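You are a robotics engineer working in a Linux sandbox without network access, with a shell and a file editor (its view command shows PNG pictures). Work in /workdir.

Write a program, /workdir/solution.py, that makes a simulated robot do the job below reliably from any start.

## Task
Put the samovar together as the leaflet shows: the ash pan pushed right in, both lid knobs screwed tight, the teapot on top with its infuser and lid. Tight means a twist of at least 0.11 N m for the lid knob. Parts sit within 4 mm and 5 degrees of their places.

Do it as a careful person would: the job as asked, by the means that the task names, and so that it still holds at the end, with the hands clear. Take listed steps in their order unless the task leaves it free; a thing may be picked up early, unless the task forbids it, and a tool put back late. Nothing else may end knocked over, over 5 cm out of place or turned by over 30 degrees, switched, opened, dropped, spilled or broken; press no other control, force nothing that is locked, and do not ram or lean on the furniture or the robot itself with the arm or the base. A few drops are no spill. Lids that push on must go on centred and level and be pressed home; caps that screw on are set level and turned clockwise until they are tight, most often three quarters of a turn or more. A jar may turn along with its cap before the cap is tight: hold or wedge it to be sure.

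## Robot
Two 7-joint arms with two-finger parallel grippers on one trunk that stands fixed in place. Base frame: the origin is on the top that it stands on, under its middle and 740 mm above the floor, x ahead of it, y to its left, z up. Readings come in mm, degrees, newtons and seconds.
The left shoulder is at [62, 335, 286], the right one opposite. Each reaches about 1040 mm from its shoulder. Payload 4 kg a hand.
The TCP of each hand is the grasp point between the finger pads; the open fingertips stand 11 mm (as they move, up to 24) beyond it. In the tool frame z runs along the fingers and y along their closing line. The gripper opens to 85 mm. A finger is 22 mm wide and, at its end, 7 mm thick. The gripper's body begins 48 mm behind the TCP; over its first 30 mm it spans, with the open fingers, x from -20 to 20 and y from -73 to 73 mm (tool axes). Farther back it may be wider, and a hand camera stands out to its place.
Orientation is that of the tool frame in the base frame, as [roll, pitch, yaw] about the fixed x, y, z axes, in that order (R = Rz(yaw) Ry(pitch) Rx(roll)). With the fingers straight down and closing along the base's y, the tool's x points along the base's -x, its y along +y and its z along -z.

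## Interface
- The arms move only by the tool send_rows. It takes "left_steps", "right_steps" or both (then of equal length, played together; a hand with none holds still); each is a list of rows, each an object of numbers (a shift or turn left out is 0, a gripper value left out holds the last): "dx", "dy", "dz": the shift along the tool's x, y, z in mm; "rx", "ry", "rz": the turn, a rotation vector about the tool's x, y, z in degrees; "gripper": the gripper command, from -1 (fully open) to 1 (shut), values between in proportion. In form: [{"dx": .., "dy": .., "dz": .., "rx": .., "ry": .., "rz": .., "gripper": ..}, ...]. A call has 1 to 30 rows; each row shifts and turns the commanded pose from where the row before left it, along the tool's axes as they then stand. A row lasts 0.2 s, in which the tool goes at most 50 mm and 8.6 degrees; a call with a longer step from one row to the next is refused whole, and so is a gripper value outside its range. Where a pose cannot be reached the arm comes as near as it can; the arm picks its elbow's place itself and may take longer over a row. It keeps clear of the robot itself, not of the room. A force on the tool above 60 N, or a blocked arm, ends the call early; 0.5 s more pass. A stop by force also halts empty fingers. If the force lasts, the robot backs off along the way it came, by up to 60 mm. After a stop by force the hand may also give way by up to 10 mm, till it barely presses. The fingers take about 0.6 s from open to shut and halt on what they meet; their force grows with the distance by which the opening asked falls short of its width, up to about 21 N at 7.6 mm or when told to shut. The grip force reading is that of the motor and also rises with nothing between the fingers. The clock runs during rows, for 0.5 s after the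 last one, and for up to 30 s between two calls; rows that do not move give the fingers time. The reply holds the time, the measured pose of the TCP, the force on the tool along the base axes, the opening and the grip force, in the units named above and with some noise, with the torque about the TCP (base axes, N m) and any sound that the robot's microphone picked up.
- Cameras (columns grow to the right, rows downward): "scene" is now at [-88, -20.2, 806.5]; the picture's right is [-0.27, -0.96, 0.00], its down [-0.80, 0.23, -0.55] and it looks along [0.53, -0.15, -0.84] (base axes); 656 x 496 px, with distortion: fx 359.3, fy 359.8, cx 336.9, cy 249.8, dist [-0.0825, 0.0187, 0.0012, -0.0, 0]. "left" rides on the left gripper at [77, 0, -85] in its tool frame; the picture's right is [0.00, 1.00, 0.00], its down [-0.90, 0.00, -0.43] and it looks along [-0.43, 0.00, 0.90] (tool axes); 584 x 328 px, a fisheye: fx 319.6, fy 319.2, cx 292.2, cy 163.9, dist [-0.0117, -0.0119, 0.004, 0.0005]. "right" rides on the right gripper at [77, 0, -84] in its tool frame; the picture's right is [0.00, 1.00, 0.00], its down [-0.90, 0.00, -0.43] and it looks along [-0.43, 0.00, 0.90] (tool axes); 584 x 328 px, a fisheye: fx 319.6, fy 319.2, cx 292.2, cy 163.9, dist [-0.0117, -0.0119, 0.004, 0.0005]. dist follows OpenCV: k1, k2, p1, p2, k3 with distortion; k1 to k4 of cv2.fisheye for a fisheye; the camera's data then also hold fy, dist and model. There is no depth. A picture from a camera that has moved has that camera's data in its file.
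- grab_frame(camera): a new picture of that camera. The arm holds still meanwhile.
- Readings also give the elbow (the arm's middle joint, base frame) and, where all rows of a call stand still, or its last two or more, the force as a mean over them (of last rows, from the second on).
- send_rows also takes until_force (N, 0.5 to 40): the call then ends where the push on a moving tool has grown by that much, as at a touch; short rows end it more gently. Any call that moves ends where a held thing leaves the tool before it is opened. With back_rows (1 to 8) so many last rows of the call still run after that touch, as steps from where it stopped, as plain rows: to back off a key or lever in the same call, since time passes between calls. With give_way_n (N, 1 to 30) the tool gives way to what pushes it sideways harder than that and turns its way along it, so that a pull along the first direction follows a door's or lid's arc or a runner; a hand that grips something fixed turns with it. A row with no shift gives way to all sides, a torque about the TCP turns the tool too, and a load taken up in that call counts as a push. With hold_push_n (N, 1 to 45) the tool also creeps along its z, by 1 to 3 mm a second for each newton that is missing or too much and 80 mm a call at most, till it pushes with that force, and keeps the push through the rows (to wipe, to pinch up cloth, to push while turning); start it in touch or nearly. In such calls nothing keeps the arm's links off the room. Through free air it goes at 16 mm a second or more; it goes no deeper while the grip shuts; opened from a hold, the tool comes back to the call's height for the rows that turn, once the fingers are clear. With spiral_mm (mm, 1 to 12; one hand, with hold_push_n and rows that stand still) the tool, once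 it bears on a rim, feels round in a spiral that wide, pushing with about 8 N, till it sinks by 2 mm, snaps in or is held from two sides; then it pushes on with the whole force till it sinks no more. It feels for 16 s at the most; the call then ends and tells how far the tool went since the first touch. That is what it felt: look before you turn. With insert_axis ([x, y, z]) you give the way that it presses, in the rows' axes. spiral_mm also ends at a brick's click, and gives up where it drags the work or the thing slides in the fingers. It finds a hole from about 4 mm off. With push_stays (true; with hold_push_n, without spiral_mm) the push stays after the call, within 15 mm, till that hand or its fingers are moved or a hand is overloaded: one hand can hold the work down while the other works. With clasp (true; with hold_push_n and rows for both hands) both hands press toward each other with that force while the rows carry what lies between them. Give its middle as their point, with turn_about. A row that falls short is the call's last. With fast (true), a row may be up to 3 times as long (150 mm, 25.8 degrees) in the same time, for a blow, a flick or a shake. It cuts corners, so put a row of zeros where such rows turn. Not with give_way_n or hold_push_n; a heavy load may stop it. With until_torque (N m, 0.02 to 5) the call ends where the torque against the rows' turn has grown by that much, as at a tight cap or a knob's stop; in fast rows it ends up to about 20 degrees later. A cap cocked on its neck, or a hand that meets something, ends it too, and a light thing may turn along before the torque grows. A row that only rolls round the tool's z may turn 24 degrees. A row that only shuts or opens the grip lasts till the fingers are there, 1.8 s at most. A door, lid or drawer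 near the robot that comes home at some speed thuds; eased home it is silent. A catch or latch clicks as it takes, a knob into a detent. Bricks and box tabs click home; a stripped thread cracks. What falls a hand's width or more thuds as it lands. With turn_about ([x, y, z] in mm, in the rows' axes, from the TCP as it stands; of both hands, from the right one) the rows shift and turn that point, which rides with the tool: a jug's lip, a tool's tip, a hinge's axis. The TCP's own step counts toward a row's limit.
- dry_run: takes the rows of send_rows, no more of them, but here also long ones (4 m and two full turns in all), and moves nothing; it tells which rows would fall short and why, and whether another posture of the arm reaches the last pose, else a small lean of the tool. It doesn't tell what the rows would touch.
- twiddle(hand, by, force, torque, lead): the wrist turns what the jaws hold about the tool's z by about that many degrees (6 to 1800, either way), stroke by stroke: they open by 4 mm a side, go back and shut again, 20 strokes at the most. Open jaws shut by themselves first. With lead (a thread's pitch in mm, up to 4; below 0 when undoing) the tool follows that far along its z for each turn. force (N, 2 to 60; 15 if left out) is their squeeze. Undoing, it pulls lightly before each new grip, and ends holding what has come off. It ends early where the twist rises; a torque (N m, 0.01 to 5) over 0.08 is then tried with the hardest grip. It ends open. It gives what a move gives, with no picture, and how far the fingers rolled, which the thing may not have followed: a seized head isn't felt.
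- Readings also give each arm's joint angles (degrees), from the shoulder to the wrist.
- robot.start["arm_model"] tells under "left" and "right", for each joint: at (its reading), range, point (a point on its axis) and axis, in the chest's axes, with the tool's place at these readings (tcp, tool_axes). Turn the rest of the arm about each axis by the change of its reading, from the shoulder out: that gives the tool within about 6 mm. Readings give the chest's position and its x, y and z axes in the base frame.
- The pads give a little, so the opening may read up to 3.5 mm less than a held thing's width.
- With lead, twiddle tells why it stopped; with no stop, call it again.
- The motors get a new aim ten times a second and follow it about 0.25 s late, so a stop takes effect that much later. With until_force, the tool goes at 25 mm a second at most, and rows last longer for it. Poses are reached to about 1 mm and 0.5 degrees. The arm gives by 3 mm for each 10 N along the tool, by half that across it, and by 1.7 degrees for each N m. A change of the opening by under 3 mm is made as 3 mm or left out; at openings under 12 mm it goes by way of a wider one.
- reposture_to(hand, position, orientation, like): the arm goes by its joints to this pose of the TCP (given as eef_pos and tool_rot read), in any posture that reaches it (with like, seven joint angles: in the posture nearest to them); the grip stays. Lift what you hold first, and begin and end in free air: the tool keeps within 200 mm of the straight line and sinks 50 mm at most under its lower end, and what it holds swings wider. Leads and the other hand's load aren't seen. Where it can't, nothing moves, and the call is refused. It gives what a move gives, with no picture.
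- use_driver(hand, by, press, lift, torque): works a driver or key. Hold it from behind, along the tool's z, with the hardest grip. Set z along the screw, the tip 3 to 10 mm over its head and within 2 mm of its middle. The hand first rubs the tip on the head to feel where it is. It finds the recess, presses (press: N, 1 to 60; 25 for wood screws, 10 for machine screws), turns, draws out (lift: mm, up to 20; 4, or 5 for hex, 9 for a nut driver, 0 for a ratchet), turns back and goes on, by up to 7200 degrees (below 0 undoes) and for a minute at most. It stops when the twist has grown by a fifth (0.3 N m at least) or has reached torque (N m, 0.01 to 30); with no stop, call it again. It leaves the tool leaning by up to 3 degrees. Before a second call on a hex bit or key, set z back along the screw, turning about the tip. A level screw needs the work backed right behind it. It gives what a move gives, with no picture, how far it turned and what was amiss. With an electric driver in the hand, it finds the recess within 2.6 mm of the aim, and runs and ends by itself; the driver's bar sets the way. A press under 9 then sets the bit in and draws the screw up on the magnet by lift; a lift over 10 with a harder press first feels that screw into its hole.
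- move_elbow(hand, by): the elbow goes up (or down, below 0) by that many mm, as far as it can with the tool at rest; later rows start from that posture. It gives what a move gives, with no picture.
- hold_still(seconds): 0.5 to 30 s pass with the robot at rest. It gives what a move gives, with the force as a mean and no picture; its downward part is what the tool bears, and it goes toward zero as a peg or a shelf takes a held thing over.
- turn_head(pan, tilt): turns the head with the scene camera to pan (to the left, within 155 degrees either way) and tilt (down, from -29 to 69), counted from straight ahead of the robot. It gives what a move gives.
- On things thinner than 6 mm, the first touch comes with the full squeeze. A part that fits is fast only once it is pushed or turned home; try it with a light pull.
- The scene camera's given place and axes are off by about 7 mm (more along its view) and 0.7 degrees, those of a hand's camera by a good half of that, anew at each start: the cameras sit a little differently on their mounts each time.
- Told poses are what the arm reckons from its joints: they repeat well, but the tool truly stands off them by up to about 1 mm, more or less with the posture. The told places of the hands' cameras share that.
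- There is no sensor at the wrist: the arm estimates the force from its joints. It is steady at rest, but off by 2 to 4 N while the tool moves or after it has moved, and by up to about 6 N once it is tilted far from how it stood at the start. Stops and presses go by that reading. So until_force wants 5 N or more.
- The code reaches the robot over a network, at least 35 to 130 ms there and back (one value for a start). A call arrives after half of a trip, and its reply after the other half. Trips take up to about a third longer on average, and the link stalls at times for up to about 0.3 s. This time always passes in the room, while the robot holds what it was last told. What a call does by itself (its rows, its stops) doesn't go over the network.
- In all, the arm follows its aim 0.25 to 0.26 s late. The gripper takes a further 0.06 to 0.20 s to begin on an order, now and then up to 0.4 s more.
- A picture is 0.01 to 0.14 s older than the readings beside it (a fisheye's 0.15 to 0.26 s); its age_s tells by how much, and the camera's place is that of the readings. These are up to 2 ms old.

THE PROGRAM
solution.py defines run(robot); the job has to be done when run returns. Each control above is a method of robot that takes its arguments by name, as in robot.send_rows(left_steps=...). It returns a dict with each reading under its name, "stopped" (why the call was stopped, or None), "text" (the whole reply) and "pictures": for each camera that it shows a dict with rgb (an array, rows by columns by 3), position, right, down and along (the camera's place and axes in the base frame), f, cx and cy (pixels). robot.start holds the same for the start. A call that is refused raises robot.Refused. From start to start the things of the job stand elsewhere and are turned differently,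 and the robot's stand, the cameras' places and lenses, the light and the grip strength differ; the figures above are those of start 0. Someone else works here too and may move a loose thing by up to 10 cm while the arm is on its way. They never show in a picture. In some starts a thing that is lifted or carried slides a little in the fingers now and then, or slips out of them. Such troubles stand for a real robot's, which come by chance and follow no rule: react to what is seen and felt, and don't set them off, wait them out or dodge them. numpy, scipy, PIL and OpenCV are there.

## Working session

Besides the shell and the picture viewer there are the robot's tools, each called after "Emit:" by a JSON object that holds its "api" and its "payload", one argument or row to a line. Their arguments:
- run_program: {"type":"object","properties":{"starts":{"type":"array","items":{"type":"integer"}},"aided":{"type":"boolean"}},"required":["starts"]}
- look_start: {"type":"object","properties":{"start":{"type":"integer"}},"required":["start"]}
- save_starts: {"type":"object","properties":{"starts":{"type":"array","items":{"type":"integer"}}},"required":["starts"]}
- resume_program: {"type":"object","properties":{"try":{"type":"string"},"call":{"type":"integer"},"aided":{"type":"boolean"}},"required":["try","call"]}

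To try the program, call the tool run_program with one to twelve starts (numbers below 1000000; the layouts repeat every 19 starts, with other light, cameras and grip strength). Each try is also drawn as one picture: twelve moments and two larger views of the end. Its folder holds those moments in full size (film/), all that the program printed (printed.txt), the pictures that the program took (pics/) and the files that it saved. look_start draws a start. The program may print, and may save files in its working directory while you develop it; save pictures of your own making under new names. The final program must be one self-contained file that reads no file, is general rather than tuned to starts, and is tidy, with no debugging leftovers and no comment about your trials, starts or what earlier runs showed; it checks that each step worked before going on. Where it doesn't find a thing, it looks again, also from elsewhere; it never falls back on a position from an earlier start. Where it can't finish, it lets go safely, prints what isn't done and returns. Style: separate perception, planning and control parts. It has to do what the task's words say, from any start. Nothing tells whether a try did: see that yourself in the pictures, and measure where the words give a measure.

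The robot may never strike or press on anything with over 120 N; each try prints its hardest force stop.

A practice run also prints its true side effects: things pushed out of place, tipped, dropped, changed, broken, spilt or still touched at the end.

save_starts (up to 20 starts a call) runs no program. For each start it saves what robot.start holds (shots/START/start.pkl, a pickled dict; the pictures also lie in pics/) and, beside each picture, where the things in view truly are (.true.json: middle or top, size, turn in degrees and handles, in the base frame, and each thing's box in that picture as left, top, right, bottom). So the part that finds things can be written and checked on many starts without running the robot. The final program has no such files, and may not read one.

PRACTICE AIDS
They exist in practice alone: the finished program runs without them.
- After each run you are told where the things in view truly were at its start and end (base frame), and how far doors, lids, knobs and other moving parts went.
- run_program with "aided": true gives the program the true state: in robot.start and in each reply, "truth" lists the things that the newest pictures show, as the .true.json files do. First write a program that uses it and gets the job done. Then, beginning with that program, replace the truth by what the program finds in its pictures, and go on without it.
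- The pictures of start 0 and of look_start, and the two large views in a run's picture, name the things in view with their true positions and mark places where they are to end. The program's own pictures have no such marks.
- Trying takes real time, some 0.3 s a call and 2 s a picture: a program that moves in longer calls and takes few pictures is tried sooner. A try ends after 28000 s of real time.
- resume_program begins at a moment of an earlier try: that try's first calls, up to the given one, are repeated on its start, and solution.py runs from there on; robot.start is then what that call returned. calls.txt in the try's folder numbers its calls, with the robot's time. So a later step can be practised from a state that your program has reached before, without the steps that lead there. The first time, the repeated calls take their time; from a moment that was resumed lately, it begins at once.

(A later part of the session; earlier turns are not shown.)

```bash
cd /workdir && wc -l src/*.py && cat src/f_watch.py
```

```text
   110 src/a_base.py
   170 src/b_shape.py
   284 src/c_parts.py
   213 src/d_body.py
   237 src/e_camera.py
   464 src/f_vision.py
   276 src/f_watch.py
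   450 src/g_plan.py
    94 src/h_control.py
   660 src/i_job.py
  2958 total
from f_vision import *  # DEV

NAMES = ["boiler", "block"] + [seat.name for seat in SEATS]
HAND_MOUNT = np.array([2.5, 2.5, 4.5, 0.4, 0.4, 0.4])
HEAD_MOUNT = np.array([6, 6, 9, 0.8, 0.8, 0.8])


class Watcher:
    """Keeps the world up to date from pictures."""

    def __init__(self):
        self.world = World()
        self.mounts, self.whites = {}, {}
        self.grain = {}  # for each thing, the size of a pixel where it was last measured
        self.lost, self.fallen, self.supposed = set(), set(), set()
        self.vacant = np.empty((0, 3))  # places where a thing was looked for in vain; only a close look may overrule that
        self.drawings = 0.0  # how many of the leaflet's drawings were made out
        self.spots = np.mgrid[-200:1200:35, -900:900:35, 12:13].reshape(3, -1).T.astype(float)
        self.searched = np.zeros(len(self.spots), bool)

    def picture(self, camera, data, bodies):
        """A picture with the robot masked out. Each body holds an arm's balls, its tool's pose and its opening."""
        picture = Picture(camera, data, self.mounts.get(camera, np.eye(4)))
        for hand, (balls, tool, opening) in bodies.items():
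            picture.hide_balls(balls[:14] if hand == camera else balls)
            if hand == camera:
                picture.tool, picture.opening = tool, opening
                if hand not in self.mounts:
                    self.mounts[hand] = shift_to_pads([picture])
                    picture.T = picture.told @ self.mounts[hand]
                picture.hide_fingers()
        if self.world.table is not None:
            picture.balance(self.world, self.whites.get(camera))
            self.whites[camera] = picture.white
        return picture

    def missing(self):
        return [name for name in NAMES[1:] if name not in self.world.things or name in self.lost]

    def note(self, picture, name, T):
        self.world.things[name] = T
        self.grain[name] = picture.pixel_size(self.world.middle(name))
        self.lost.discard(name)
        self.supposed.discard(name)

    def doubt(self, name):
        """Has the next close look make out anew which way up a thing lies."""
        self.grain[name] = max(self.grain[name], 1.0)

    def lose(self, name):
        self.lost.add(name)
        self.world.fitted.discard(name)
        self.fallen.add(kind_of(name))
        self.searched[:] = False

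    def suppose_seated(self, name, T):
        """Has the next look at a part's seat tell whether it is there, at about that pose."""
        self.world.things[name] = T
        self.world.fitted.add(name)
        self.supposed.add(name)
        self.lost.discard(name)

    def read_room(self, pictures):
        """Finds the table, the larger things, the leaflet and the wall."""
        world = self.world
        world.table = find_table([picture for picture in pictures if picture.camera == "scene"])
        for picture in pictures:
            picture.balance(world)
            wanted = [name for name in ("boiler", "lid") if name not in world.things]
            for name, T in discover(picture, world, wanted).items() if wanted else ():
                self.note(picture, name, T)
        self.drawings, world.things["leaflet"] = find_leaflet(pictures, world)
        world.things["wall"] = wall_behind(world.table, world.things["leaflet"])

    def sight_boiler(self, picture):
        """Finds the boiler anew, before anything is fitted to it."""
        found = discover(picture, World(table=self.world.table), ["boiler"])
        if found and picture.pixel_size(found["boiler"][:3, 3]) < 0.8 * self.grain.get("boiler", np.inf):
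            self.note(picture, "boiler", found["boiler"])
        return bool(found)

    def calibrate_hand(self, pictures):
        """Finds how a hand's camera sits on its mount from several views of the boiler, and which way that faces."""
        bare = World(table=self.world.table)
        mount = self.mounts[pictures[0].camera] @ shift_to_pads(pictures)
        for picture in pictures:
            picture.T = picture.told @ mount
            picture.hide_fingers()
        evidences = [Evidence(picture, bare) for picture in pictures]
        boiler = [Group(["boiler"], self.world.things["boiler"], (8, 8, 0, 0, 0, 5))]
        things = adjust(pictures, {"boiler": boiler[0].pivot}, boiler, (12, 6), HAND_MOUNT)
        T = best_facing(evidences, bare.changed(**things), things["boiler"])
        things = adjust(pictures, {"boiler": T}, boiler, (6, 4, 2), HAND_MOUNT)
        if np.median([judge(picture, things, "boiler").quality for picture in pictures]) < 0.45:
            raise Trouble("the views of the boiler don't agree")
        self.mounts[pictures[0].camera] = inverse(pictures[0].told) @ pictures[0].T
        self.note(pictures[-1], "boiler", things["boiler"])

    def calibrate_head(self, pictures):
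        """Finds how the scene camera sits from the things that the hands have seen; forgets what only it has seen."""
        picture, world = pictures[-1], self.world
        found = discover(picture, World(table=world.table), ["boiler"])
        if found:
            ways = [apply(T, (0, 0, 120)) - picture.eye for T in (found["boiler"], world.things["boiler"])]
            picture.T = pose(picture.eye, swing(*ways) @ picture.T[:3, :3])
        self.world = world = world.changed(**{name: None for name, grain in self.grain.items() if grain > 1.8})
        adjust([picture], world.things, [Group(list(set(NAMES) & set(world.things)), np.eye(4), np.zeros(6))], (6, 3, 2), HEAD_MOUNT)
        self.mounts["scene"] = inverse(picture.told) @ picture.T
        for each in pictures:
            each.T = each.told @ self.mounts["scene"]

    def review(self, picture):
        """Checks the loose things that a picture shows, and looks in it for those that are missing."""
        world, absent, sought, guesses = self.world, set(), self.missing(), []
        if Faces(picture, {"boiler": world.things["boiler"]}, "boiler").share > 0.6:
            things, verdict = self.fit_samovar(picture, world)
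            across = np.cross((things["boiler"] - world.things["boiler"])[:3, 3], unit(world.middle("boiler") - picture.eye))
            if verdict.share > 0.4 and (verdict.quality < 0.25 or np.linalg.norm(across) > 10):
                self.lose("boiler")
                raise Trouble("the samovar is not where it was")
        for name in set(NAMES[1:]) - {*world.fitted, *sought}:
            finer = self.grain[name] / picture.pixel_size(world.middle(name))
            if Faces(picture, world.things, name).share > (0.35 if finer > 1.5 else 0.6):
                things = adjust([picture], world.things, [level_group(world, name, 3, 4)], (4, 2))
                verdict = judge(picture, things, name)
                if world.middle(name)[2] > MOAT[2]:
                    verdict = verdict.tinged
                if verdict.quality < 0.3:
                    absent.add(name)
                if name in absent or finer > 1.5 or (finer > 0.8 and not verdict.found):
                    sought.append(name)
                    guesses.append((kind_of(name), things[name]))
                elif finer > 0.8:
                    self.note(picture, name, things[name])
        found = discover(picture, world.changed(**dict.fromkeys(sought)), sought, self.fallen, guesses) if sought else {}
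        for name, T in found.items():
            middle = apply(T, SHAPES[kind_of(name)].centre)
            if picture.camera != "scene" or not (cdist([middle], self.vacant) < 20).any():
                alikes = [each for each in sought if kind_of(each) == kind_of(name)]
                name = min(alikes, key=lambda each: self.strangeness(each, middle, each in absent))
                self.note(picture, name, T)
                sought.remove(name)
        for name in absent.intersection(sought):
            self.vacant = np.vstack([self.vacant, world.middle(name)])
            self.lose(name)
        spots, rays = self.spots, unit(self.spots - picture.eye)
        distance = np.linalg.norm(spots - picture.eye, axis=1)
        self.searched |= picture.shows(spots) & (distance < 520) & (cast_all(world.things, picture.eye, rays)[0] > distance - 40)

    def strangeness(self, name, middle, absent):
        """How unlikely it is that the thing seen there is the one of that name."""
        if name not in self.world.things:
            return 60.0
        distance = np.linalg.norm(middle - self.world.middle(name))
        return min(distance, 50.0) if absent or name in self.lost else distance

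    def spot_to_search(self, name):
        """Where to look next for a thing; None when all of the table has been searched."""
        left = ~self.searched & (self.world.inside_table(self.spots) > 0)
        left &= self.world.changed(**{name: None}).room(self.spots[:, None], 0.0) > 5
        if not left.any():
            return None
        likely = self.world.middle(name if name in self.world.things else "boiler")
        spots = self.spots[left]
        worth = np.exp(-cdist(spots, spots, "sqeuclidean") / 130 ** 2) @ np.exp(-np.linalg.norm(spots - likely, axis=1) / 150)
        return spots[worth.argmax()]

    def give_up_on(self, spot):
        self.searched |= np.linalg.norm(self.spots - spot, axis=1) < 80

    def measure(self, pictures, name):
        """Measures a part from close by."""
        world, kind = self.world, kind_of(name)
        if kind == "lid" and "knob" not in map(kind_of, world.fitted):
            world.things[name] = turned_to_studs(pictures, world.things[name])
        if name in world.fitted:
            return self.inspect(pictures, SEAT_OF[name])
        T = world.things[name]
        steady = T[2, 2] > 0.999 and abs(T[2, 3]) < 1
        group = Group([name], pose(world.middle(name)), (3, 3, 0, 0, 0, 6) if steady else (3, 3, 1.5, 3, 3, 6))
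        things = adjust(pictures, world.things, [group], (6, 3, 2))
        if steady and kind == "handle":  # it is so short that the least disagreement between pictures would turn it
            things = adjust(pictures[-1:], things, [group], (3, 2))
        verdicts = [judge(picture, adjust([picture], things, [level_group(world, name, 1, 0)], (4, 2)), name) for picture in pictures]
        if world.middle(name)[2] > MOAT[2]:
            verdicts = [verdict.tinged for verdict in verdicts]
        if not any(verdict.found for verdict in verdicts) or any(v.share > 0.5 and v.quality < 0.3 for v in verdicts):
            self.lose(name)
            raise Trouble(f"the {kind} is not where it was")
        self.note(pictures[-1], name, things[name])

    def fit_samovar(self, picture, world, focus=None):
        """The things of a world with its samovar laid on the picture, most closely about a point, and how well it lies."""
        names = list(world.samovar())
        groups = [Group(names, world.things["boiler"], (5, 5, 0, 0, 0, 3))]
        for loose in world.fitted & {"lid", "teapot"}:
            play = 0.0 if "ring" in names else 0.5
            knobs = [name for name in world.fitted if SEAT_OF[name].thread and SEAT_OF[name].on == loose]
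            groups.append(Group([loose, *knobs], world.things[loose], (play, play, 0, 0, 0, 4)))
        things = adjust([picture], world.things, groups, (7, 3))
        if focus is not None:
            things = adjust([picture], things, [Group(names, pose(focus), (0.7, 0.7, 0, 0, 0, 0), 45.0)], (2,))
        return things, judge_together(picture, things, names)

    def follow_samovar(self, picture, focus=None):
        """Measures the boiler and all that is fitted to it, if the picture shows enough of them."""
        things, verdict = self.fit_samovar(picture, self.world, focus)
        in_view = verdict.share > 0.28
        if in_view and verdict.refuted:
            self.lose("boiler")
            raise Trouble("the samovar is not where it was")
        if in_view or (verdict.edges > 0.5 and gap(things["boiler"], self.world.things["boiler"])[0] < 3):
            self.world.things.update(things)

    def follow_turn(self, picture, point):
        """Measures how the samovar has turned about the point at which it was gripped."""
        names = list(self.world.samovar())
        things = adjust([picture], self.world.things, [Group(names, pose(point), (0.7, 0.7, 0, 0, 0, 3))], (7, 3, 2))
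        if judge_together(picture, things, names).quality > 0.35:
            self.world.things.update(things)

    def sight_samovar(self, picture):
        """Looks for the samovar near where it was, and tells whether it was found."""
        world, T = self.world, self.world.things["boiler"]
        evidence = Evidence(picture, world.changed(**dict.fromkeys(world.samovar())))
        for step, count in (10, 14), (3, 6), (1.5, 3):
            T = moved(T, evidence.slide_group(world.samovar(T), step, count)[1])
        T = self.fit_samovar(picture, world.changed(**world.samovar(T)))[0]["boiler"]
        things, verdict = self.fit_samovar(picture, world.changed(**world.samovar(best_facing([evidence], world, T))))
        if verdict.found:
            world.things.update(things)
        return verdict.found

    def sight_on_samovar(self, pictures, name):
        """Looks for a part that has come to lie in the open boiler or on top of it."""
        world = self.world.changed(**{name: None})
        trials = [(0.0, T, Group([name], pose(apply(T, SHAPES[kind_of(name)].centre)), (3, 3, 3, 5, 5, 5)))
                  for picture in pictures for T in poses_on_samovar(picture, world, kind_of(name))]
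        merit, T = best_fit(pictures, world.things, name, trials)
        self.last = merit, T  # DEV
        if merit > 0.3 and np.mean([judge(picture, {**world.things, name: T}, name).tinged.quality for picture in pictures]) > 0.47:
            self.note(pictures[-1], name, T)

    def in_fingers(self, picture, name, tool, held):
        """How the part in the fingers lies in the tool's frame, given that it may have sunk or swung between them."""
        pads, T = frame(apply(tool, 15 * Z), tool[:3, 1], -Z), tool @ held
        sunk, swung = (Group([name], pads, (4, 0, 0.4, 4 * (name in ("lid", "teapot")), 0, angle)) for angle in (0, 8))
        trials = [(0.1 * bool(drop), moved(T, drop * pads[:3, 0]), sunk) for drop in (0, 5, 10, 15, -5)]
        trials += [(0.15 + 0.05 * bool(drop or angle), pads @ shift(drop) @ turn(Z, angle) @ inverse(pads) @ T, swung)
                   for drop in (0, 6) for angle in (0, 12, -12, 25, -25)]
        merit, seen = best_fit([picture], self.world.things, name, trials, 0.8)
        return inverse(tool) @ seen if merit > 0.35 else held

    def inspect(self, pictures, seat):
        """Measures a part at its seat, as level if that explains the pictures."""
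        world, name = self.world, seat.name
        goal, pivot = world.goal(seat), pose(world.middle(name))
        T, level = upright(world.things[name], goal[2, 3]), Group([name], pivot, (2, 2, 0, 0, 0, 4))
        if name == "pan":
            starts = [goal @ shift(y=-out) for out in range(0, 60, 6)]
        elif name in world.threaded:
            starts = [world.things["lid"] @ turn(Z, yaw) @ inverse(world.things["lid"]) @ goal for yaw in range(16, -70, -8)]
        elif REPEATS[kind_of(name)] < ROUND:
            starts = [T @ turn(Z, sign * yaw) for yaw in (4, 8, 13, 20) for sign in (1, -1)]
        else:
            starts = [goal]
        merit, T = best_fit(pictures, world.things, name, [(0.0, T, level)] + [(0.03, each, level) for each in starts], 0.85)
        anyhow = Group([name], pivot, (2, 2, 2, 4, 4, 4))
        askew = best_fit(pictures, world.things, name, [(0.15, each, anyhow) for each in (T, moved(goal, 5 * Z), world.things[name])], 0.85)
        merit, T = max((merit, T), askew, key=first)
        if merit < (seat.proof if name in self.supposed else 0.2):
            self.lose("boiler" if name in world.threaded else name)
            raise Trouble(f"the {name} is not at its seat")
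        self.note(pictures[-1], name, T)
        if seat.thread and world.is_fast(seat):
            world.turn_lid_with(seat)
```

```bash
cd /workdir && sed -n 1,420p src/i_job.py
```

```text
from h_control import *  # DEV

# ======================================================================================
# The job
# ======================================================================================

TWIST, TIGHT = 0.15, 0.12  # the twist that a knob is given, and the least that it has to take, in N m
TOLERANCE = 3.2, 3.7  # how far a part may seem to sit from its place, in mm and degrees
RATTLE = 1.0  # by how much the loose tap handle may turn while the other parts go on
LID_PLAY = 2.4  # how far the lid slides along with a knob before it turns
SLACK = 2.5  # how much sooner or later than expected a part may bear on its seat
PATIENCE = 24  # steps that are spent on one part at most
ABOVE_ALL = 360.0  # a height at which the tool clears everything on the table
POKES = [(0.0, 0.0)] + [(r * np.cos(a), r * np.sin(a)) for r in (1.3, 2.6) for a in np.radians([0, 180, 60, 240, 120, 300])]
SLOT_TRIES = [(0, 0.5), (0, 4), (3, 2), (-3, 2), (0, 8), (0, -3), (3, 7), (-3, 7), (0, 12), (6, 2), (-6, 2)]  # aside and up


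@dataclass
class Load:
    """A part in the fingers. Its poses are in the tool's frame."""
    name: str
    grip: Grip
    taken: np.ndarray  # as it lay when the fingers shut
    held: np.ndarray  # as it lies now


def require(stopped):
    if stopped:
        raise Trouble(stopped)


def twist_told(stopped):
    """The twist that was reached, from the reason why the wrist stopped turning."""
    figure = re.search(r"about ([\d.]+) N m", stopped)
    return TWIST if "torque asked for" in stopped else float(figure[1]) if figure else 0.0


def succeeds(step, *arguments):
    """Runs a step and tells whether it went through. The arithmetic can fail on a picture that shows too little."""
    try:
        step(*arguments)
    except (Trouble, ArithmeticError, LookupError, ValueError) as trouble:
        if not isinstance(trouble, Trouble): import traceback, sys; traceback.print_exc(file=sys.stdout)  # DEV
        print(f"Trouble: {trouble}")
        return False
    return True


class Job:
    def __init__(self, robot):
        self.rig, self.watcher = Rig(robot), Watcher()
        self.planner = Planner(self.rig.arms)
        self.hand, self.load = "left", None  # the working hand and what it holds
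        self.at_rim = None  # the hand whose fingers are at the boiler's rim
        self.way_out = []  # tool poses through which the working hand gets back to free air
        self.done = set()  # the parts that were found to sit as they should
        self.tight = set()  # the knobs that have taken the full twist

    @property
    def world(self):
        return self.watcher.world

    @property
    def undone(self):
        return [seat.name for seat in SEATS if seat.name not in self.done]

    def is_laden(self, hand):
        return self.load is not None and hand == self.hand

    # Getting about

    def park(self, hand):
        rig, q = self.rig, self.planner.parks[hand]
        if gap(rig.tool(hand), rig.arms[hand].tool_pose(q))[0] > 30:
            if "boiler" in self.watcher.lost and rig.tool(hand)[2, 3] < ABOVE_ALL:
                rig.feel(hand, moved(rig.aims[hand], (ABOVE_ALL - rig.tool(hand)[2, 3]) * Z), force=12)
            self.travel(q, hand)

    def make_room_for(self, hand):
        """Parks the other arm; this one too if it is in the way."""
        if not succeeds(self.park, other(hand)):
            self.park(hand)
            self.park(other(hand))

    def park_both(self):
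        self.make_room_for(self.hand)
        self.park(self.hand)

    def use(self, hand):
        self.make_room_for(hand)
        self.hand = hand

    def surroundings(self, hand):
        """The world without the part in the hand, and the balls of the hand with that part."""
        balls = hand_balls(self.rig.opening(hand))
        if not self.is_laden(hand):
            return self.world, balls
        return self.world.changed(**{self.load.name: None}), np.vstack([balls, load_balls(kind_of(self.load.name), self.load.held)])

    def travel(self, q, hand=None):
        rig, hand = self.rig, hand or self.hand
        world, balls = self.surroundings(hand)
        path = self.planner.route(world, hand, rig.posture(hand), q, balls, rig.posture(other(hand)), self.is_laden(hand))
        try:
            if path is None:
                raise Trouble(f"the {hand} arm finds no free way")
            for end in path:
                start = rig.posture(hand)
                for waypoint in np.linspace(start, end, int(np.abs(end - start).max() / 70) + 2)[1:]:
                    require(rig.swing_to(hand, waypoint))
        except Trouble:
            rig.arms[hand].shun(q)
            raise

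    def roll_to(self, angle):
        """Turns the last joint to that angle, or as far towards it as there is room."""
        rig, hand = self.rig, self.hand
        world, balls = self.surroundings(hand)
        q = np.linspace(rig.posture(hand), np.append(rig.posture(hand)[:6], angle), 40)
        room = self.planner.room(world, hand, q, balls, rig.posture(other(hand)))
        free = q[np.minimum.accumulate(room) > min(room[0] - 2, 8)]
        if abs(free[-1, 6] - q[0, 6]) > 5:
            require(rig.roll_to(hand, free[-1, 6]))

    def back_out(self):
        while self.way_out:
            self.rig.line(self.hand, self.way_out.pop())

    # Looking

    def look(self, camera=None):
        if self.load:
            self.world.things[self.load.name] = self.rig.tool(self.hand) @ self.load.held
        camera = camera or self.hand
        return self.watcher.picture(camera, self.rig.frame(camera), self.rig.bodies())

    def look_at(self, point, distance=300.0):
        """Takes a picture of a point with the empty hand that gets there best; None if there is no such hand."""
        views = {hand: not self.is_laden(hand) and self.planner.view(self.world, hand, point, distance, q)
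                 for hand, q in self.rig.postures().items()}
        if not any(views.values()):
            return None
        hand = cheapest(views)
        self.make_room_for(hand)
        self.travel(views[hand].q, hand)
        return self.look(hand)

    def watch_samovar(self, hand, focus):
        """Measures the samovar with a hand's camera, again if it seems to be on the move."""
        for _ in range(3):
            before, picture = self.world.things["boiler"], self.look(hand)
            if self.is_laden(hand):
                self.check_load(picture)
            self.watcher.follow_samovar(picture, focus)
            if gap(before, self.world.things["boiler"])[0] < 4:
                break
            self.rig.call("hold_still", seconds=1.0)

    def find_samovar(self):
        """Finds the samovar after it has moved, first from afar and then from above."""
        self.park_both()
        from_afar = self.watcher.sight_samovar(self.look("scene"))
        picture = self.look_at(self.world.top(), 200.0)
        if not (self.watcher.sight_samovar(picture) if picture else from_afar):
            raise Trouble("the samovar is nowhere to be seen")
        self.watcher.lost.discard("boiler")

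    def get_bearings(self):
        """Finds the table, the wall and the boiler before the arms go anywhere."""
        rig, watcher = self.rig, self.watcher
        pictures = [self.look(camera) for camera in ("scene", *HANDS)]
        watcher.read_room(pictures)
        for angle in (70, -70, 0):
            if "boiler" in self.world.things and watcher.drawings > 4.5:
                break
            for hand in HANDS:
                rig.line(hand, moved(rig.aims[hand], 45 * Z))
                rig.roll_to(hand, angle)
            pictures += [self.look(camera) for camera in (*HANDS, "scene")]
            watcher.read_room(pictures)
        if "boiler" not in self.world.things:
            raise Trouble("the boiler is nowhere to be seen")
        return pictures

    def calibrate(self, hand):
        """Views the boiler from two heights and two sides, and returns the pictures."""
        rig, point = self.rig, apply(self.world.things["boiler"], (0, 0, 180))
        view = self.planner.view(self.world, hand, point, 170.0, rig.posture(hand), 100.0)
        if not view:
            return []
        self.use(hand)
        self.travel(view.q)
        side = 1 if view.q[6] > 0 else -1
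        self.roll_to(side * max(70, abs(view.q[6])))
        pictures = [self.look()]
        self.watcher.sight_boiler(pictures[0])
        self.roll_to(rig.posture(hand)[6] - 170 * side)
        pictures.append(self.look())
        self.watcher.sight_boiler(pictures[1])
        self.way_out = [rig.aims[hand]]
        require(rig.line(hand, rig.aims[hand] @ shift(z=100)))
        pictures.append(self.look())
        self.roll_to(rig.posture(hand)[6] + 170 * side)
        pictures.append(self.look())
        self.way_out = [rig.aims[hand] @ shift(z=-60)]
        self.back_out()
        self.watcher.calibrate_hand(pictures)
        return pictures

    def survey(self):
        self.watcher = watcher = Watcher()
        pictures = self.get_bearings()
        self.planner.choose_parks(self.world, self.rig.postures())
        close = []
        for hand in HANDS:
            close += self.calibrate(hand)
        self.use(other(self.hand))
        pictures.append(self.look("scene"))
        watcher.world = self.world.changed(lid=None)
        heads = [picture for picture in pictures if picture.camera == "scene"]
        watcher.calibrate_head(heads)
        watcher.read_room(heads + close)
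        watcher.review(heads[-1])
        for picture in close[0::4] + close[1::4]:
            watcher.review(picture)
        watcher.calibrate_head(heads)
        watcher.review(heads[-1])
        if watcher.drawings < 8:
            picture = self.look_at(self.world.middle("leaflet"), 330.0)
            watcher.read_room(heads + close + [picture] * bool(picture))
        self.planner.choose_parks(self.world, self.rig.postures())

    def search(self, name, looks):
        """Looks at the likeliest places that have not been searched, till the thing is found."""
        for _ in range(looks):
            spot = self.watcher.spot_to_search(name) if name in self.watcher.missing() else None
            if spot is None:
                break
            picture = self.look_at(spot)
            if picture:
                self.watcher.review(picture)
            self.watcher.give_up_on(spot)

    # Handling

    def grip_pose(self, plan):
        """The tool's pose for the planned grip on the part as it now lies."""
        name, grip = plan.name, plan.grip
        if name in self.watcher.lost:
            raise Trouble(f"the {name} has gone")
        T = nearest_alike(kind_of(name), self.world.things[name], plan.pick.T @ inverse(grip.T)) @ grip.T
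        distance, angle = gap(T, plan.pick.T)
        if distance > 20 or angle > 15 or swept_room(self.world, T[None], hand_balls(grip.spread))[0] < 0:
            raise Trouble(f"the {name} lies otherwise than planned")
        return T

    def grasp(self, plan):
        rig, watcher, hand, name, grip = self.rig, self.watcher, plan.hand, plan.name, plan.grip
        self.planner.tried[name].append(plan.pick.T)
        self.use(hand)
        rig.open_to(hand, grip.spread)
        self.travel(plan.pick.q)
        pictures = [self.look()]
        watcher.review(pictures[0])
        T = self.grip_pose(plan)
        self.way_out = [T @ shift(z=-HOVER)]
        require(rig.line(hand, T @ shift(z=-50)) or rig.feel(hand, T @ shift(z=-28)))
        pictures.append(self.look())
        watcher.measure(pictures, name)
        T = self.grip_pose(plan)
        require(rig.line(hand, T @ shift(z=-20)))
        if rig.feel(hand, T, near=SLACK) and gap(rig.tool(hand), T)[0] > SLACK:
            raise Trouble(f"the fingers bear on something on their way to the {name}")
        rig.open_to(hand, 0)
        if abs(rig.opening(hand) - grip.width) > grip.give:
            rig.open_to(hand, grip.spread)
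            watcher.lose(name)
            raise Trouble(f"the fingers missed the {name}")
        off = inverse(rig.tool(hand)) @ T
        held = shift(off[0, 3], 0, off[2, 3]) @ turn(Y, rotvec(off[:3, :3])[1]) @ inverse(grip.T)
        self.load, self.way_out = Load(name, grip, held, held), []
        self.world.fitted.discard(name)

    def take(self, plan):
        rig, hand = self.rig, plan.hand
        height = clearing_height(self.world, plan.name)
        self.grasp(plan)
        self.way_out = [moved(rig.aims[hand], height * Z)]
        require(rig.line(hand, moved(rig.aims[hand], 15 * Z), 5) or rig.line(hand, self.way_out[0]))
        self.way_out = []

    def check_load(self, picture):
        """Finds out whether the part is still in the fingers, and how it lies there."""
        load, tool = self.load, self.rig.tool(self.hand)
        if self.rig.opening(self.hand) < 5:
            raise Trouble(f"the {load.name} slipped out")
        if not load.grip.blind:
            held = self.watcher.in_fingers(picture, load.name, tool, load.held)
            load.held = held if max(gap(held, load.taken)) > 2 else load.taken
            self.world.things[load.name] = tool @ load.held

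    def tool_for(self, goal):
        """The tool's pose, near its present one, that brings the part in the fingers to a goal."""
        load = self.load
        return nearest_alike(kind_of(load.name), goal, self.rig.tool(self.hand) @ load.held) @ inverse(load.held)

    def let_go(self):
        """Opens the fingers and backs off; returns two pictures of the part."""
        rig, hand, load = self.rig, self.hand, self.load
        self.world.things[load.name] = rig.tool(hand) @ load.held
        self.load, self.way_out = None, [rig.tool(hand) @ shift(z=-HOVER)]
        rig.open_to(hand, load.grip.spread)
        require(rig.line(hand, rig.aims[hand] @ shift(z=-28), 10))
        pictures = [self.look()]
        self.back_out()
        return pictures + [self.look()]

    def put_down(self, stance):
        """Sets the part in the fingers down on the table."""
        rig, hand, load = self.rig, self.hand, self.load
        goal = stance.T @ inverse(load.grip.T)
        self.travel(stance.q)
        self.check_load(self.look())
        T = self.tool_for(goal)
        self.way_out = [moved(T, LIFT * Z)]
        require(rig.line(hand, moved(T, 10 * Z)))
        rig.feel(hand, moved(T, -6 * Z), 1.5, 6, 10)
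        pictures = self.let_go()
        T = pose([*self.world.things[load.name][:2, 3], goal[2, 3]], goal[:3, :3])
        self.world.things[load.name] = upright(T, 0.0) if angle_between(T[:3, 2], Z) < 30 else T
        self.watcher.fallen.add(kind_of(load.name))
        self.watcher.measure(pictures, load.name)

    def aim_at(self, seat):
        """Looks at the part in the fingers and at its seat; returns the tool's pose that seats it."""
        mouth = seat.place - np.multiply(seat.way, seat.depth * (seat.way[2] < 0))
        self.watch_samovar(self.hand, apply(self.world.things["boiler"], mouth))
        return self.tool_for(self.world.goal(seat))

    def insert(self, seat, T):
        """Feels the part into its seat. Where it bears too soon, it has either slid in the fingers or met the seat's rim."""
        rig, hand = self.rig, self.hand
        stages = [(seat.depth + 3, 4)] + [(seat.depth - 6, 1.5), (4, 4.5)] * (seat.depth > 15) + [(seat.thread - 6, 1.5)]
        guided = np.clip(seat.depth - seat.thread - 4, SLACK, 11)  # from this height on it can only sink into place
        for dx, dy in POKES:
            any(rig.feel(hand, moved(T, (dx, dy, height)), step, 6, seat.thread + SLACK - height) for height, step in stages)
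            if abs(rig.tool(hand)[2, 3] - T[2, 3] - seat.thread) > SLACK:
                self.check_load(self.look())
                T = self.tool_for(self.world.goal(seat))
            short = rig.tool(hand)[2, 3] - T[2, 3] - seat.thread
            if -SLACK < short < guided:
                return
            require(rig.line(hand, moved(rig.aims[hand], max(3, seat.depth + 3 - seat.thread - short) * Z), 10))
            if short < 0:
                break
        self.done.discard(seat.on)
        self.watcher.lose("boiler")
        raise Trouble(f"the {seat.name} does not find its seat")

    def screw_on(self, seat, least=0.0):
        """Screws the knob on till it has twice been found tight. That needs so many degrees at least."""
        rig, hand, rolled, tight = self.rig, self.hand, 0.0, 0
        while tight < 2:
            stopped = rig.twiddle(hand, by=1200, torque=TWIST, lead=1.0, force=20)
            rolled, tight = rolled + max(rig.reading["fingers rolled"], 30), tight + 1 if stopped else 0
            if rolled >= least:
                self.world.threaded.add(seat.name)
            if rolled > 3000 or (stopped and twist_told(stopped) < TIGHT):
                raise Trouble(f"the knob does not get tight: {stopped}")
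        if rolled < least:
            rig.twiddle(hand, by=-rolled - 200, lead=-1.0, force=40)
            rig.open_to(hand, 0)
            self.back_out()
            raise Trouble("the knob binds")
        self.tight.add(seat.name)
        self.straighten_lid(seat)

    def straighten_lid(self, seat):
        """Turns back the lid that has come along with a knob, by shutting the fingers where that knob belongs."""
        rig, hand, world = self.rig, self.hand, self.world
        self.measure_seated(seat, [self.look()])
        boiler, tool = world.things["boiler"], rig.tool(hand)
        around = unit(np.cross(Z, boiler[:3, :3] @ seat.place))
        roll = (heading(tool[:3, 1]) - heading(around)) % 180 - 180 * (rig.posture(hand)[6] * rig.arms[hand].clockwise > 0)
        here, there = (moved(tool, (T - tool)[:3, 3] * (1, 1, 0)) for T in (world.things[seat.name], boiler @ PLACES[seat.name]))
        require(rig.line(hand, here))
        rig.open_to(hand, self.load.grip.spread)
        require(rig.line(hand, here @ turn(Z, roll)) or rig.line(hand, moved(there, LID_PLAY * around) @ turn(Z, roll), 4))
        rig.open_to(hand, 0)
        rig.line(hand, there @ turn(Z, roll))
        world.things.update({name: boiler @ PLACES[name] for name in world.fitted if kind_of(name) in ("lid", "knob")})

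    def reach_for_rim(self, hand, stance):
        for back in (45, 0):
            self.watch_samovar(hand, stance.T[:3, 3])
            T = self.world.things["boiler"] @ stance.on_boiler
            if gap(T, stance.T)[0] > 20:
                raise Trouble("the samovar stands elsewhere")
            self.at_rim = hand
            require(self.rig.feel(hand, T @ shift(z=-back)))

    def hold_rim(self, hand, stance):
        rig = self.rig
        rig.open_to(hand, RIM[0].spread)
        self.travel(stance.q, hand)
        if succeeds(self.reach_for_rim, hand, stance):
            rig.open_to(hand, 0)
        if abs(rig.opening(hand) - RIM[0].width) > 4:
            self.watcher.lose("boiler")
            raise Trouble("the fingers did not get hold of the boiler's rim")
        self.watcher.follow_turn(self.look(hand), apply(rig.aims[hand], (0, 0, 15)))

    def release_rim(self):
        hand, self.at_rim = self.at_rim, None
        if hand:
            self.rig.open_to(hand, RIM[0].spread)
            self.rig.line(hand, self.rig.aims[hand] @ shift(z=-HOVER))

    def shunt(self, hand, stance, course):
        """Slides the boiler over the table by its rim."""
```

```bash
cd /workdir && sed -n 420,660p src/i_job.py
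```

```text
        """Slides the boiler over the table by its rim."""
        self.use(hand)
        self.hold_rim(hand, stance)
        start = self.world.things["boiler"]
        any(self.rig.line(hand, start @ inverse(course[0]) @ T @ stance.on_boiler, 4, until_force=20) for T in course[1:])
        self.world.things.update(self.world.samovar(upright(self.rig.tool(hand) @ inverse(stance.on_boiler), 0.0)))
        self.release_rim()
        self.watcher.lose("boiler")

    def enter_slot(self, seat, T):
        """Feels the pan's nose into the slot, trying round about when it bears on the front; returns the aim that fitted."""
        rig, hand, (across, way) = self.rig, self.hand, self.world.goal(seat)[:3, :2].T
        for aside, lift in SLOT_TRIES:
            aim = moved(T, aside * across)
            require(rig.line(hand, moved(aim, lift * Z - (seat.depth + 4) * way), 5))
            rig.line(hand, moved(aim, lift * Z - (seat.depth - 9) * way), 1.5, until_force=5)
            if seat.depth - (aim - rig.tool(hand))[:3, 3] @ way > 3.2:
                return aim
            require(rig.line(hand, moved(rig.aims[hand], -6 * way), 5))
        self.watcher.lose("boiler")
        raise Trouble("the pan does not find its slot")

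    def push_pan(self, seat, T):
        """Pushes the pan towards the tool pose T till it stops."""
        rig, hand, way = self.rig, self.hand, self.world.goal(seat)[:3, 1]
        rim = rig.tool(self.at_rim)
        stages = [(45, 2.5, 30), (25, 4, 15), (6, 4, 12), (-25, 1.5, 8)]
        stages = [stage for stage in stages if (T - rig.aims[hand])[:3, 3] @ way > stage[0] + 5]
        for i, (short, step, force) in enumerate(stages):
            home = moved(T, (rig.tool(self.at_rim) - rim)[:3, 3] @ way * way)
            if rig.line(hand, moved(home, -short * way), step, until_force=force if i else 26):
                break
        self.world.things["boiler"] = moved(self.world.things["boiler"], (rig.tool(self.at_rim) - rim)[:3, 3] @ way * way)
        rig.line(hand, rig.tool(hand))
        if (self.tool_for(self.world.goal(seat)) - rig.tool(hand))[:3, 3] @ way > TOLERANCE[0]:
            raise Trouble("the pan sticks")

    def fit_pan(self, stance, seat):
        """Pushes the pan into its slot while the other hand holds the boiler."""
        rig, hand = self.rig, self.hand
        self.hold_rim(other(hand), stance.brace)
        self.way_out.append(moved(self.tool_for(self.world.goal(seat)), -(seat.depth + 10) * self.world.goal(seat)[:3, 1]))
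        require(rig.line(hand, self.way_out[-1], 10))
        self.push_pan(seat, self.enter_slot(seat, self.aim_at(seat)))

    def lower_in(self, T, seat):
        """Lowers a part on to its seat; a knob is screwed tight there."""
        rig, hand = self.rig, self.hand
        if seat.thread:
            if angle_between(T[:3, 2], -Z) > 3:
                raise Trouble("the knob has tilted in the fingers")
            require(rig.line(hand, moved(T, (seat.depth + 15) * Z)))
            self.roll_to(-150 * rig.arms[hand].clockwise)
            T = self.tool_for(self.world.goal(seat))
        require(rig.feel(hand, moved(T, (seat.depth + 6) * Z)))
        self.insert(seat, self.aim_at(seat))
        if seat.thread:
            self.screw_on(seat, 500)

    def fit_in(self, stance, seat):
        self.planner.tried[seat.name].append(stance.T)
        self.travel(stance.q)
        self.way_out = [self.rig.aims[self.hand]]
        T = self.aim_at(seat)
        if gap(T, stance.T)[0] > 40:
            raise Trouble("the samovar stands elsewhere")
        if seat.name == "pan":
            self.fit_pan(stance, seat)
        else:
            self.lower_in(T, seat)
        self.confirm(seat, self.let_go())

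    def drive_home(self, seat):
        """Takes hold of the pan or a knob where it sits, and pushes or screws it on."""
        plan = self.planner.transfer(self.world, seat.name, self.world.goal(seat), seat, self.rig.postures(), {}, set())
        if not plan:
            raise Trouble(f"the {seat.name} is out of reach")
        self.grasp(plan)
        if seat.thread:
            self.straighten_lid(seat)
            if seat.name not in self.tight:
                self.screw_on(seat)
        else:
            self.hold_rim(other(plan.hand), plan.place.brace)
            self.push_pan(seat, moved(self.rig.aims[plan.hand], -self.world.offset(seat)[1, 3] * self.world.goal(seat)[:3, 1]))
        self.confirm(seat, self.let_go())

    def measure_seated(self, seat, pictures):
        """Measures the samovar, and then a part at its seat."""
        self.world.fitted.discard(seat.name)
        try:
            self.watcher.follow_samovar(pictures[-1], self.world.goal(seat)[:3, 3])
        finally:
            self.world.fitted.add(seat.name)
        self.watcher.measure(pictures, seat.name)

    def sits_right(self, seat, pictures):
        """Tells whether a part is in its place. With a knob, the lid counts too; how that is turned shows from higher up."""
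        self.measure_seated(seat, pictures)
        for picture in self.look_twice_at(self.world.top(), (190.0, 150.0, 240.0)) if seat.thread else ():
            self.watcher.follow_samovar(picture)
        seats = [seat, SEAT_OF["lid"]] if seat.thread else [seat]
        limits = TOLERANCE[0], TOLERANCE[1] - RATTLE * (seat.name == "handle" and "insert" not in self.done)
        return all(np.less(gap(self.world.offset(each), np.eye(4)), limits).all() for each in seats)

    def confirm(self, seat, pictures):
        self.release_rim()
        if not self.sits_right(seat, pictures):
            raise Trouble(f"the {seat.name} does not sit right")
        self.done.add(seat.name)

    def note_drop(self):
        """Notes that the part has left the fingers: into its seat, or else to somewhere on the table."""
        name, world, self.load = self.load.name, self.world, None
        seat, place = SEAT_OF[name], world.things[name][:2, 3]
        miss = np.linalg.norm(world.goal(seat)[:2, 3] - place) if seat.on in world.samovar() else np.inf
        if 15 <= miss < 130:
            self.done.discard(seat.on)
        if miss < 15:
            self.watcher.suppose_seated(name, upright(world.things[name], seat.place[2]))
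        else:
            world.things[name] = resting(kind_of(name), (0, 0), *place)
            self.watcher.lose(name)

    def recover(self):
        """Gets the hands back to free air and empties them."""
        rig, hand, load = self.rig, self.hand, self.load
        if load:
            self.world.things[load.name] = rig.tool(hand) @ load.held
            if self.world.is_fast(SEAT_OF[load.name]):
                self.world.fitted.add(load.name)
                self.let_go()
            elif rig.opening(hand) < 5:
                self.note_drop()
        self.back_out()
        self.release_rim()
        if "boiler" in self.watcher.lost:
            self.find_samovar()
        if self.load:
            self.use(hand)
            load.grip = replace(load.grip, T=inverse(load.held))
            stance = self.planner.set_down(self.world, load.name, hand, load.grip, rig.posture(hand))
            if not stance:
                raise Trouble(f"there is no place to put the {load.name} down")
            self.put_down(stance)
            self.watcher.doubt(load.name)

    def locate(self, name):
        """Makes sure that it is known where the things on the table lie, this part above all."""
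        watcher = self.watcher
        watcher.review(self.look("scene"))
        for each in watcher.missing():
            self.search(each, 12 if each == name else 2)
        if name in watcher.missing():
            watcher.sight_on_samovar(self.look_twice_at(self.world.top(), (130.0, 180.0)), name)
        if name in watcher.missing():
            watcher.suppose_seated(name, self.world.goal(SEAT_OF[name]))
            raise Trouble(f"the {name} is nowhere on the table")

    def look_twice_at(self, point, distances=(100.0, 160.0, 220.0)):
        """Takes two close pictures of a point from different sides."""
        picture = next(filter(None, (self.look_at(point, distance) for distance in distances)), None)
        if not picture:
            raise Trouble("no camera gets close enough")
        self.hand = picture.camera
        angle = self.rig.posture(self.hand)[6]
        self.roll_to(angle - np.copysign(110, angle))
        return [picture, self.look()]

    def bring(self, seat):
        """Brings a part to its seat, or makes that easier."""
        postures, well_seen = self.rig.postures(), self.watcher.grain[seat.name] < 0.8
        if shunt := self.planner.shunt(self.world, [SEAT_OF[name] for name in self.undone], postures):
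            self.shunt(*shunt)
        elif plan := self.planner.next_move(self.world, seat, postures, well_seen):
            self.take(plan)
            if plan.seated:
                self.fit_in(plan.place, seat)
            else:
                self.put_down(plan.place)
        else:
            for picture in self.look_twice_at(self.world.middle(seat.name)):
                self.watcher.review(picture)
            raise Trouble(f"there is no way to bring the {seat.name} to its seat")

    def advance(self, seat):
        """Does one step towards getting a part on its seat."""
        name = seat.name
        if name in self.world.fitted:
            right = self.sits_right(seat, self.look_twice_at(apply(self.world.things[name], GRIPS[kind_of(name)][0].T[:3, 3])))
            if self.world.is_fast(seat):
                self.drive_home(seat)
            elif right:
                self.done.add(name)
        if name not in self.done:
            self.locate(name)
            self.bring(seat)

    def step(self, name):
        """Recovers from the last step and, unless that has undone an earlier part, goes on with this one."""
        done = set(self.done)
        self.recover()
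        if self.done == done:
            self.advance(SEAT_OF[name])

    def work_on(self):
        """Works on the first part that isn't done. It passes over one that is at its seat and can't be bettered."""
        tries = Counter()
        while names := [name for name in self.undone if tries[name] < PATIENCE or name not in self.world.fitted - self.watcher.supposed]:
            if tries[names[0]] == PATIENCE:
                break
            tries[names[0]] += 1
            succeeds(self.step, names[0])

    def assemble(self):
        """Fits the parts in the leaflet's order, and at last checks the loose tap handle once more."""
        if any(succeeds(self.survey) for _ in range(3)):
            self.work_on()
        if not self.undone:
            self.done.discard("handle")
            self.work_on()

    def lay_off(self):
        """Lowers the part in the fingers on to whatever is under it, and lets go."""
        rig, hand = self.rig, self.hand
        rig.feel(hand, moved(rig.aims[hand], -rig.tool(hand)[2, 3] * Z), force=6)
        self.let_go()

    def retire(self):
        """Empties the hands and gets them clear."""
        if not succeeds(self.recover) and self.load:
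            succeeds(self.lay_off)
        if self.planner.parks:
            succeeds(self.park_both)


def run(robot):
    job = Job(robot)
    job.assemble()
    job.retire()
    print("Not done: " + ", ".join(job.undone) if job.undone else "The samovar is assembled.")
```

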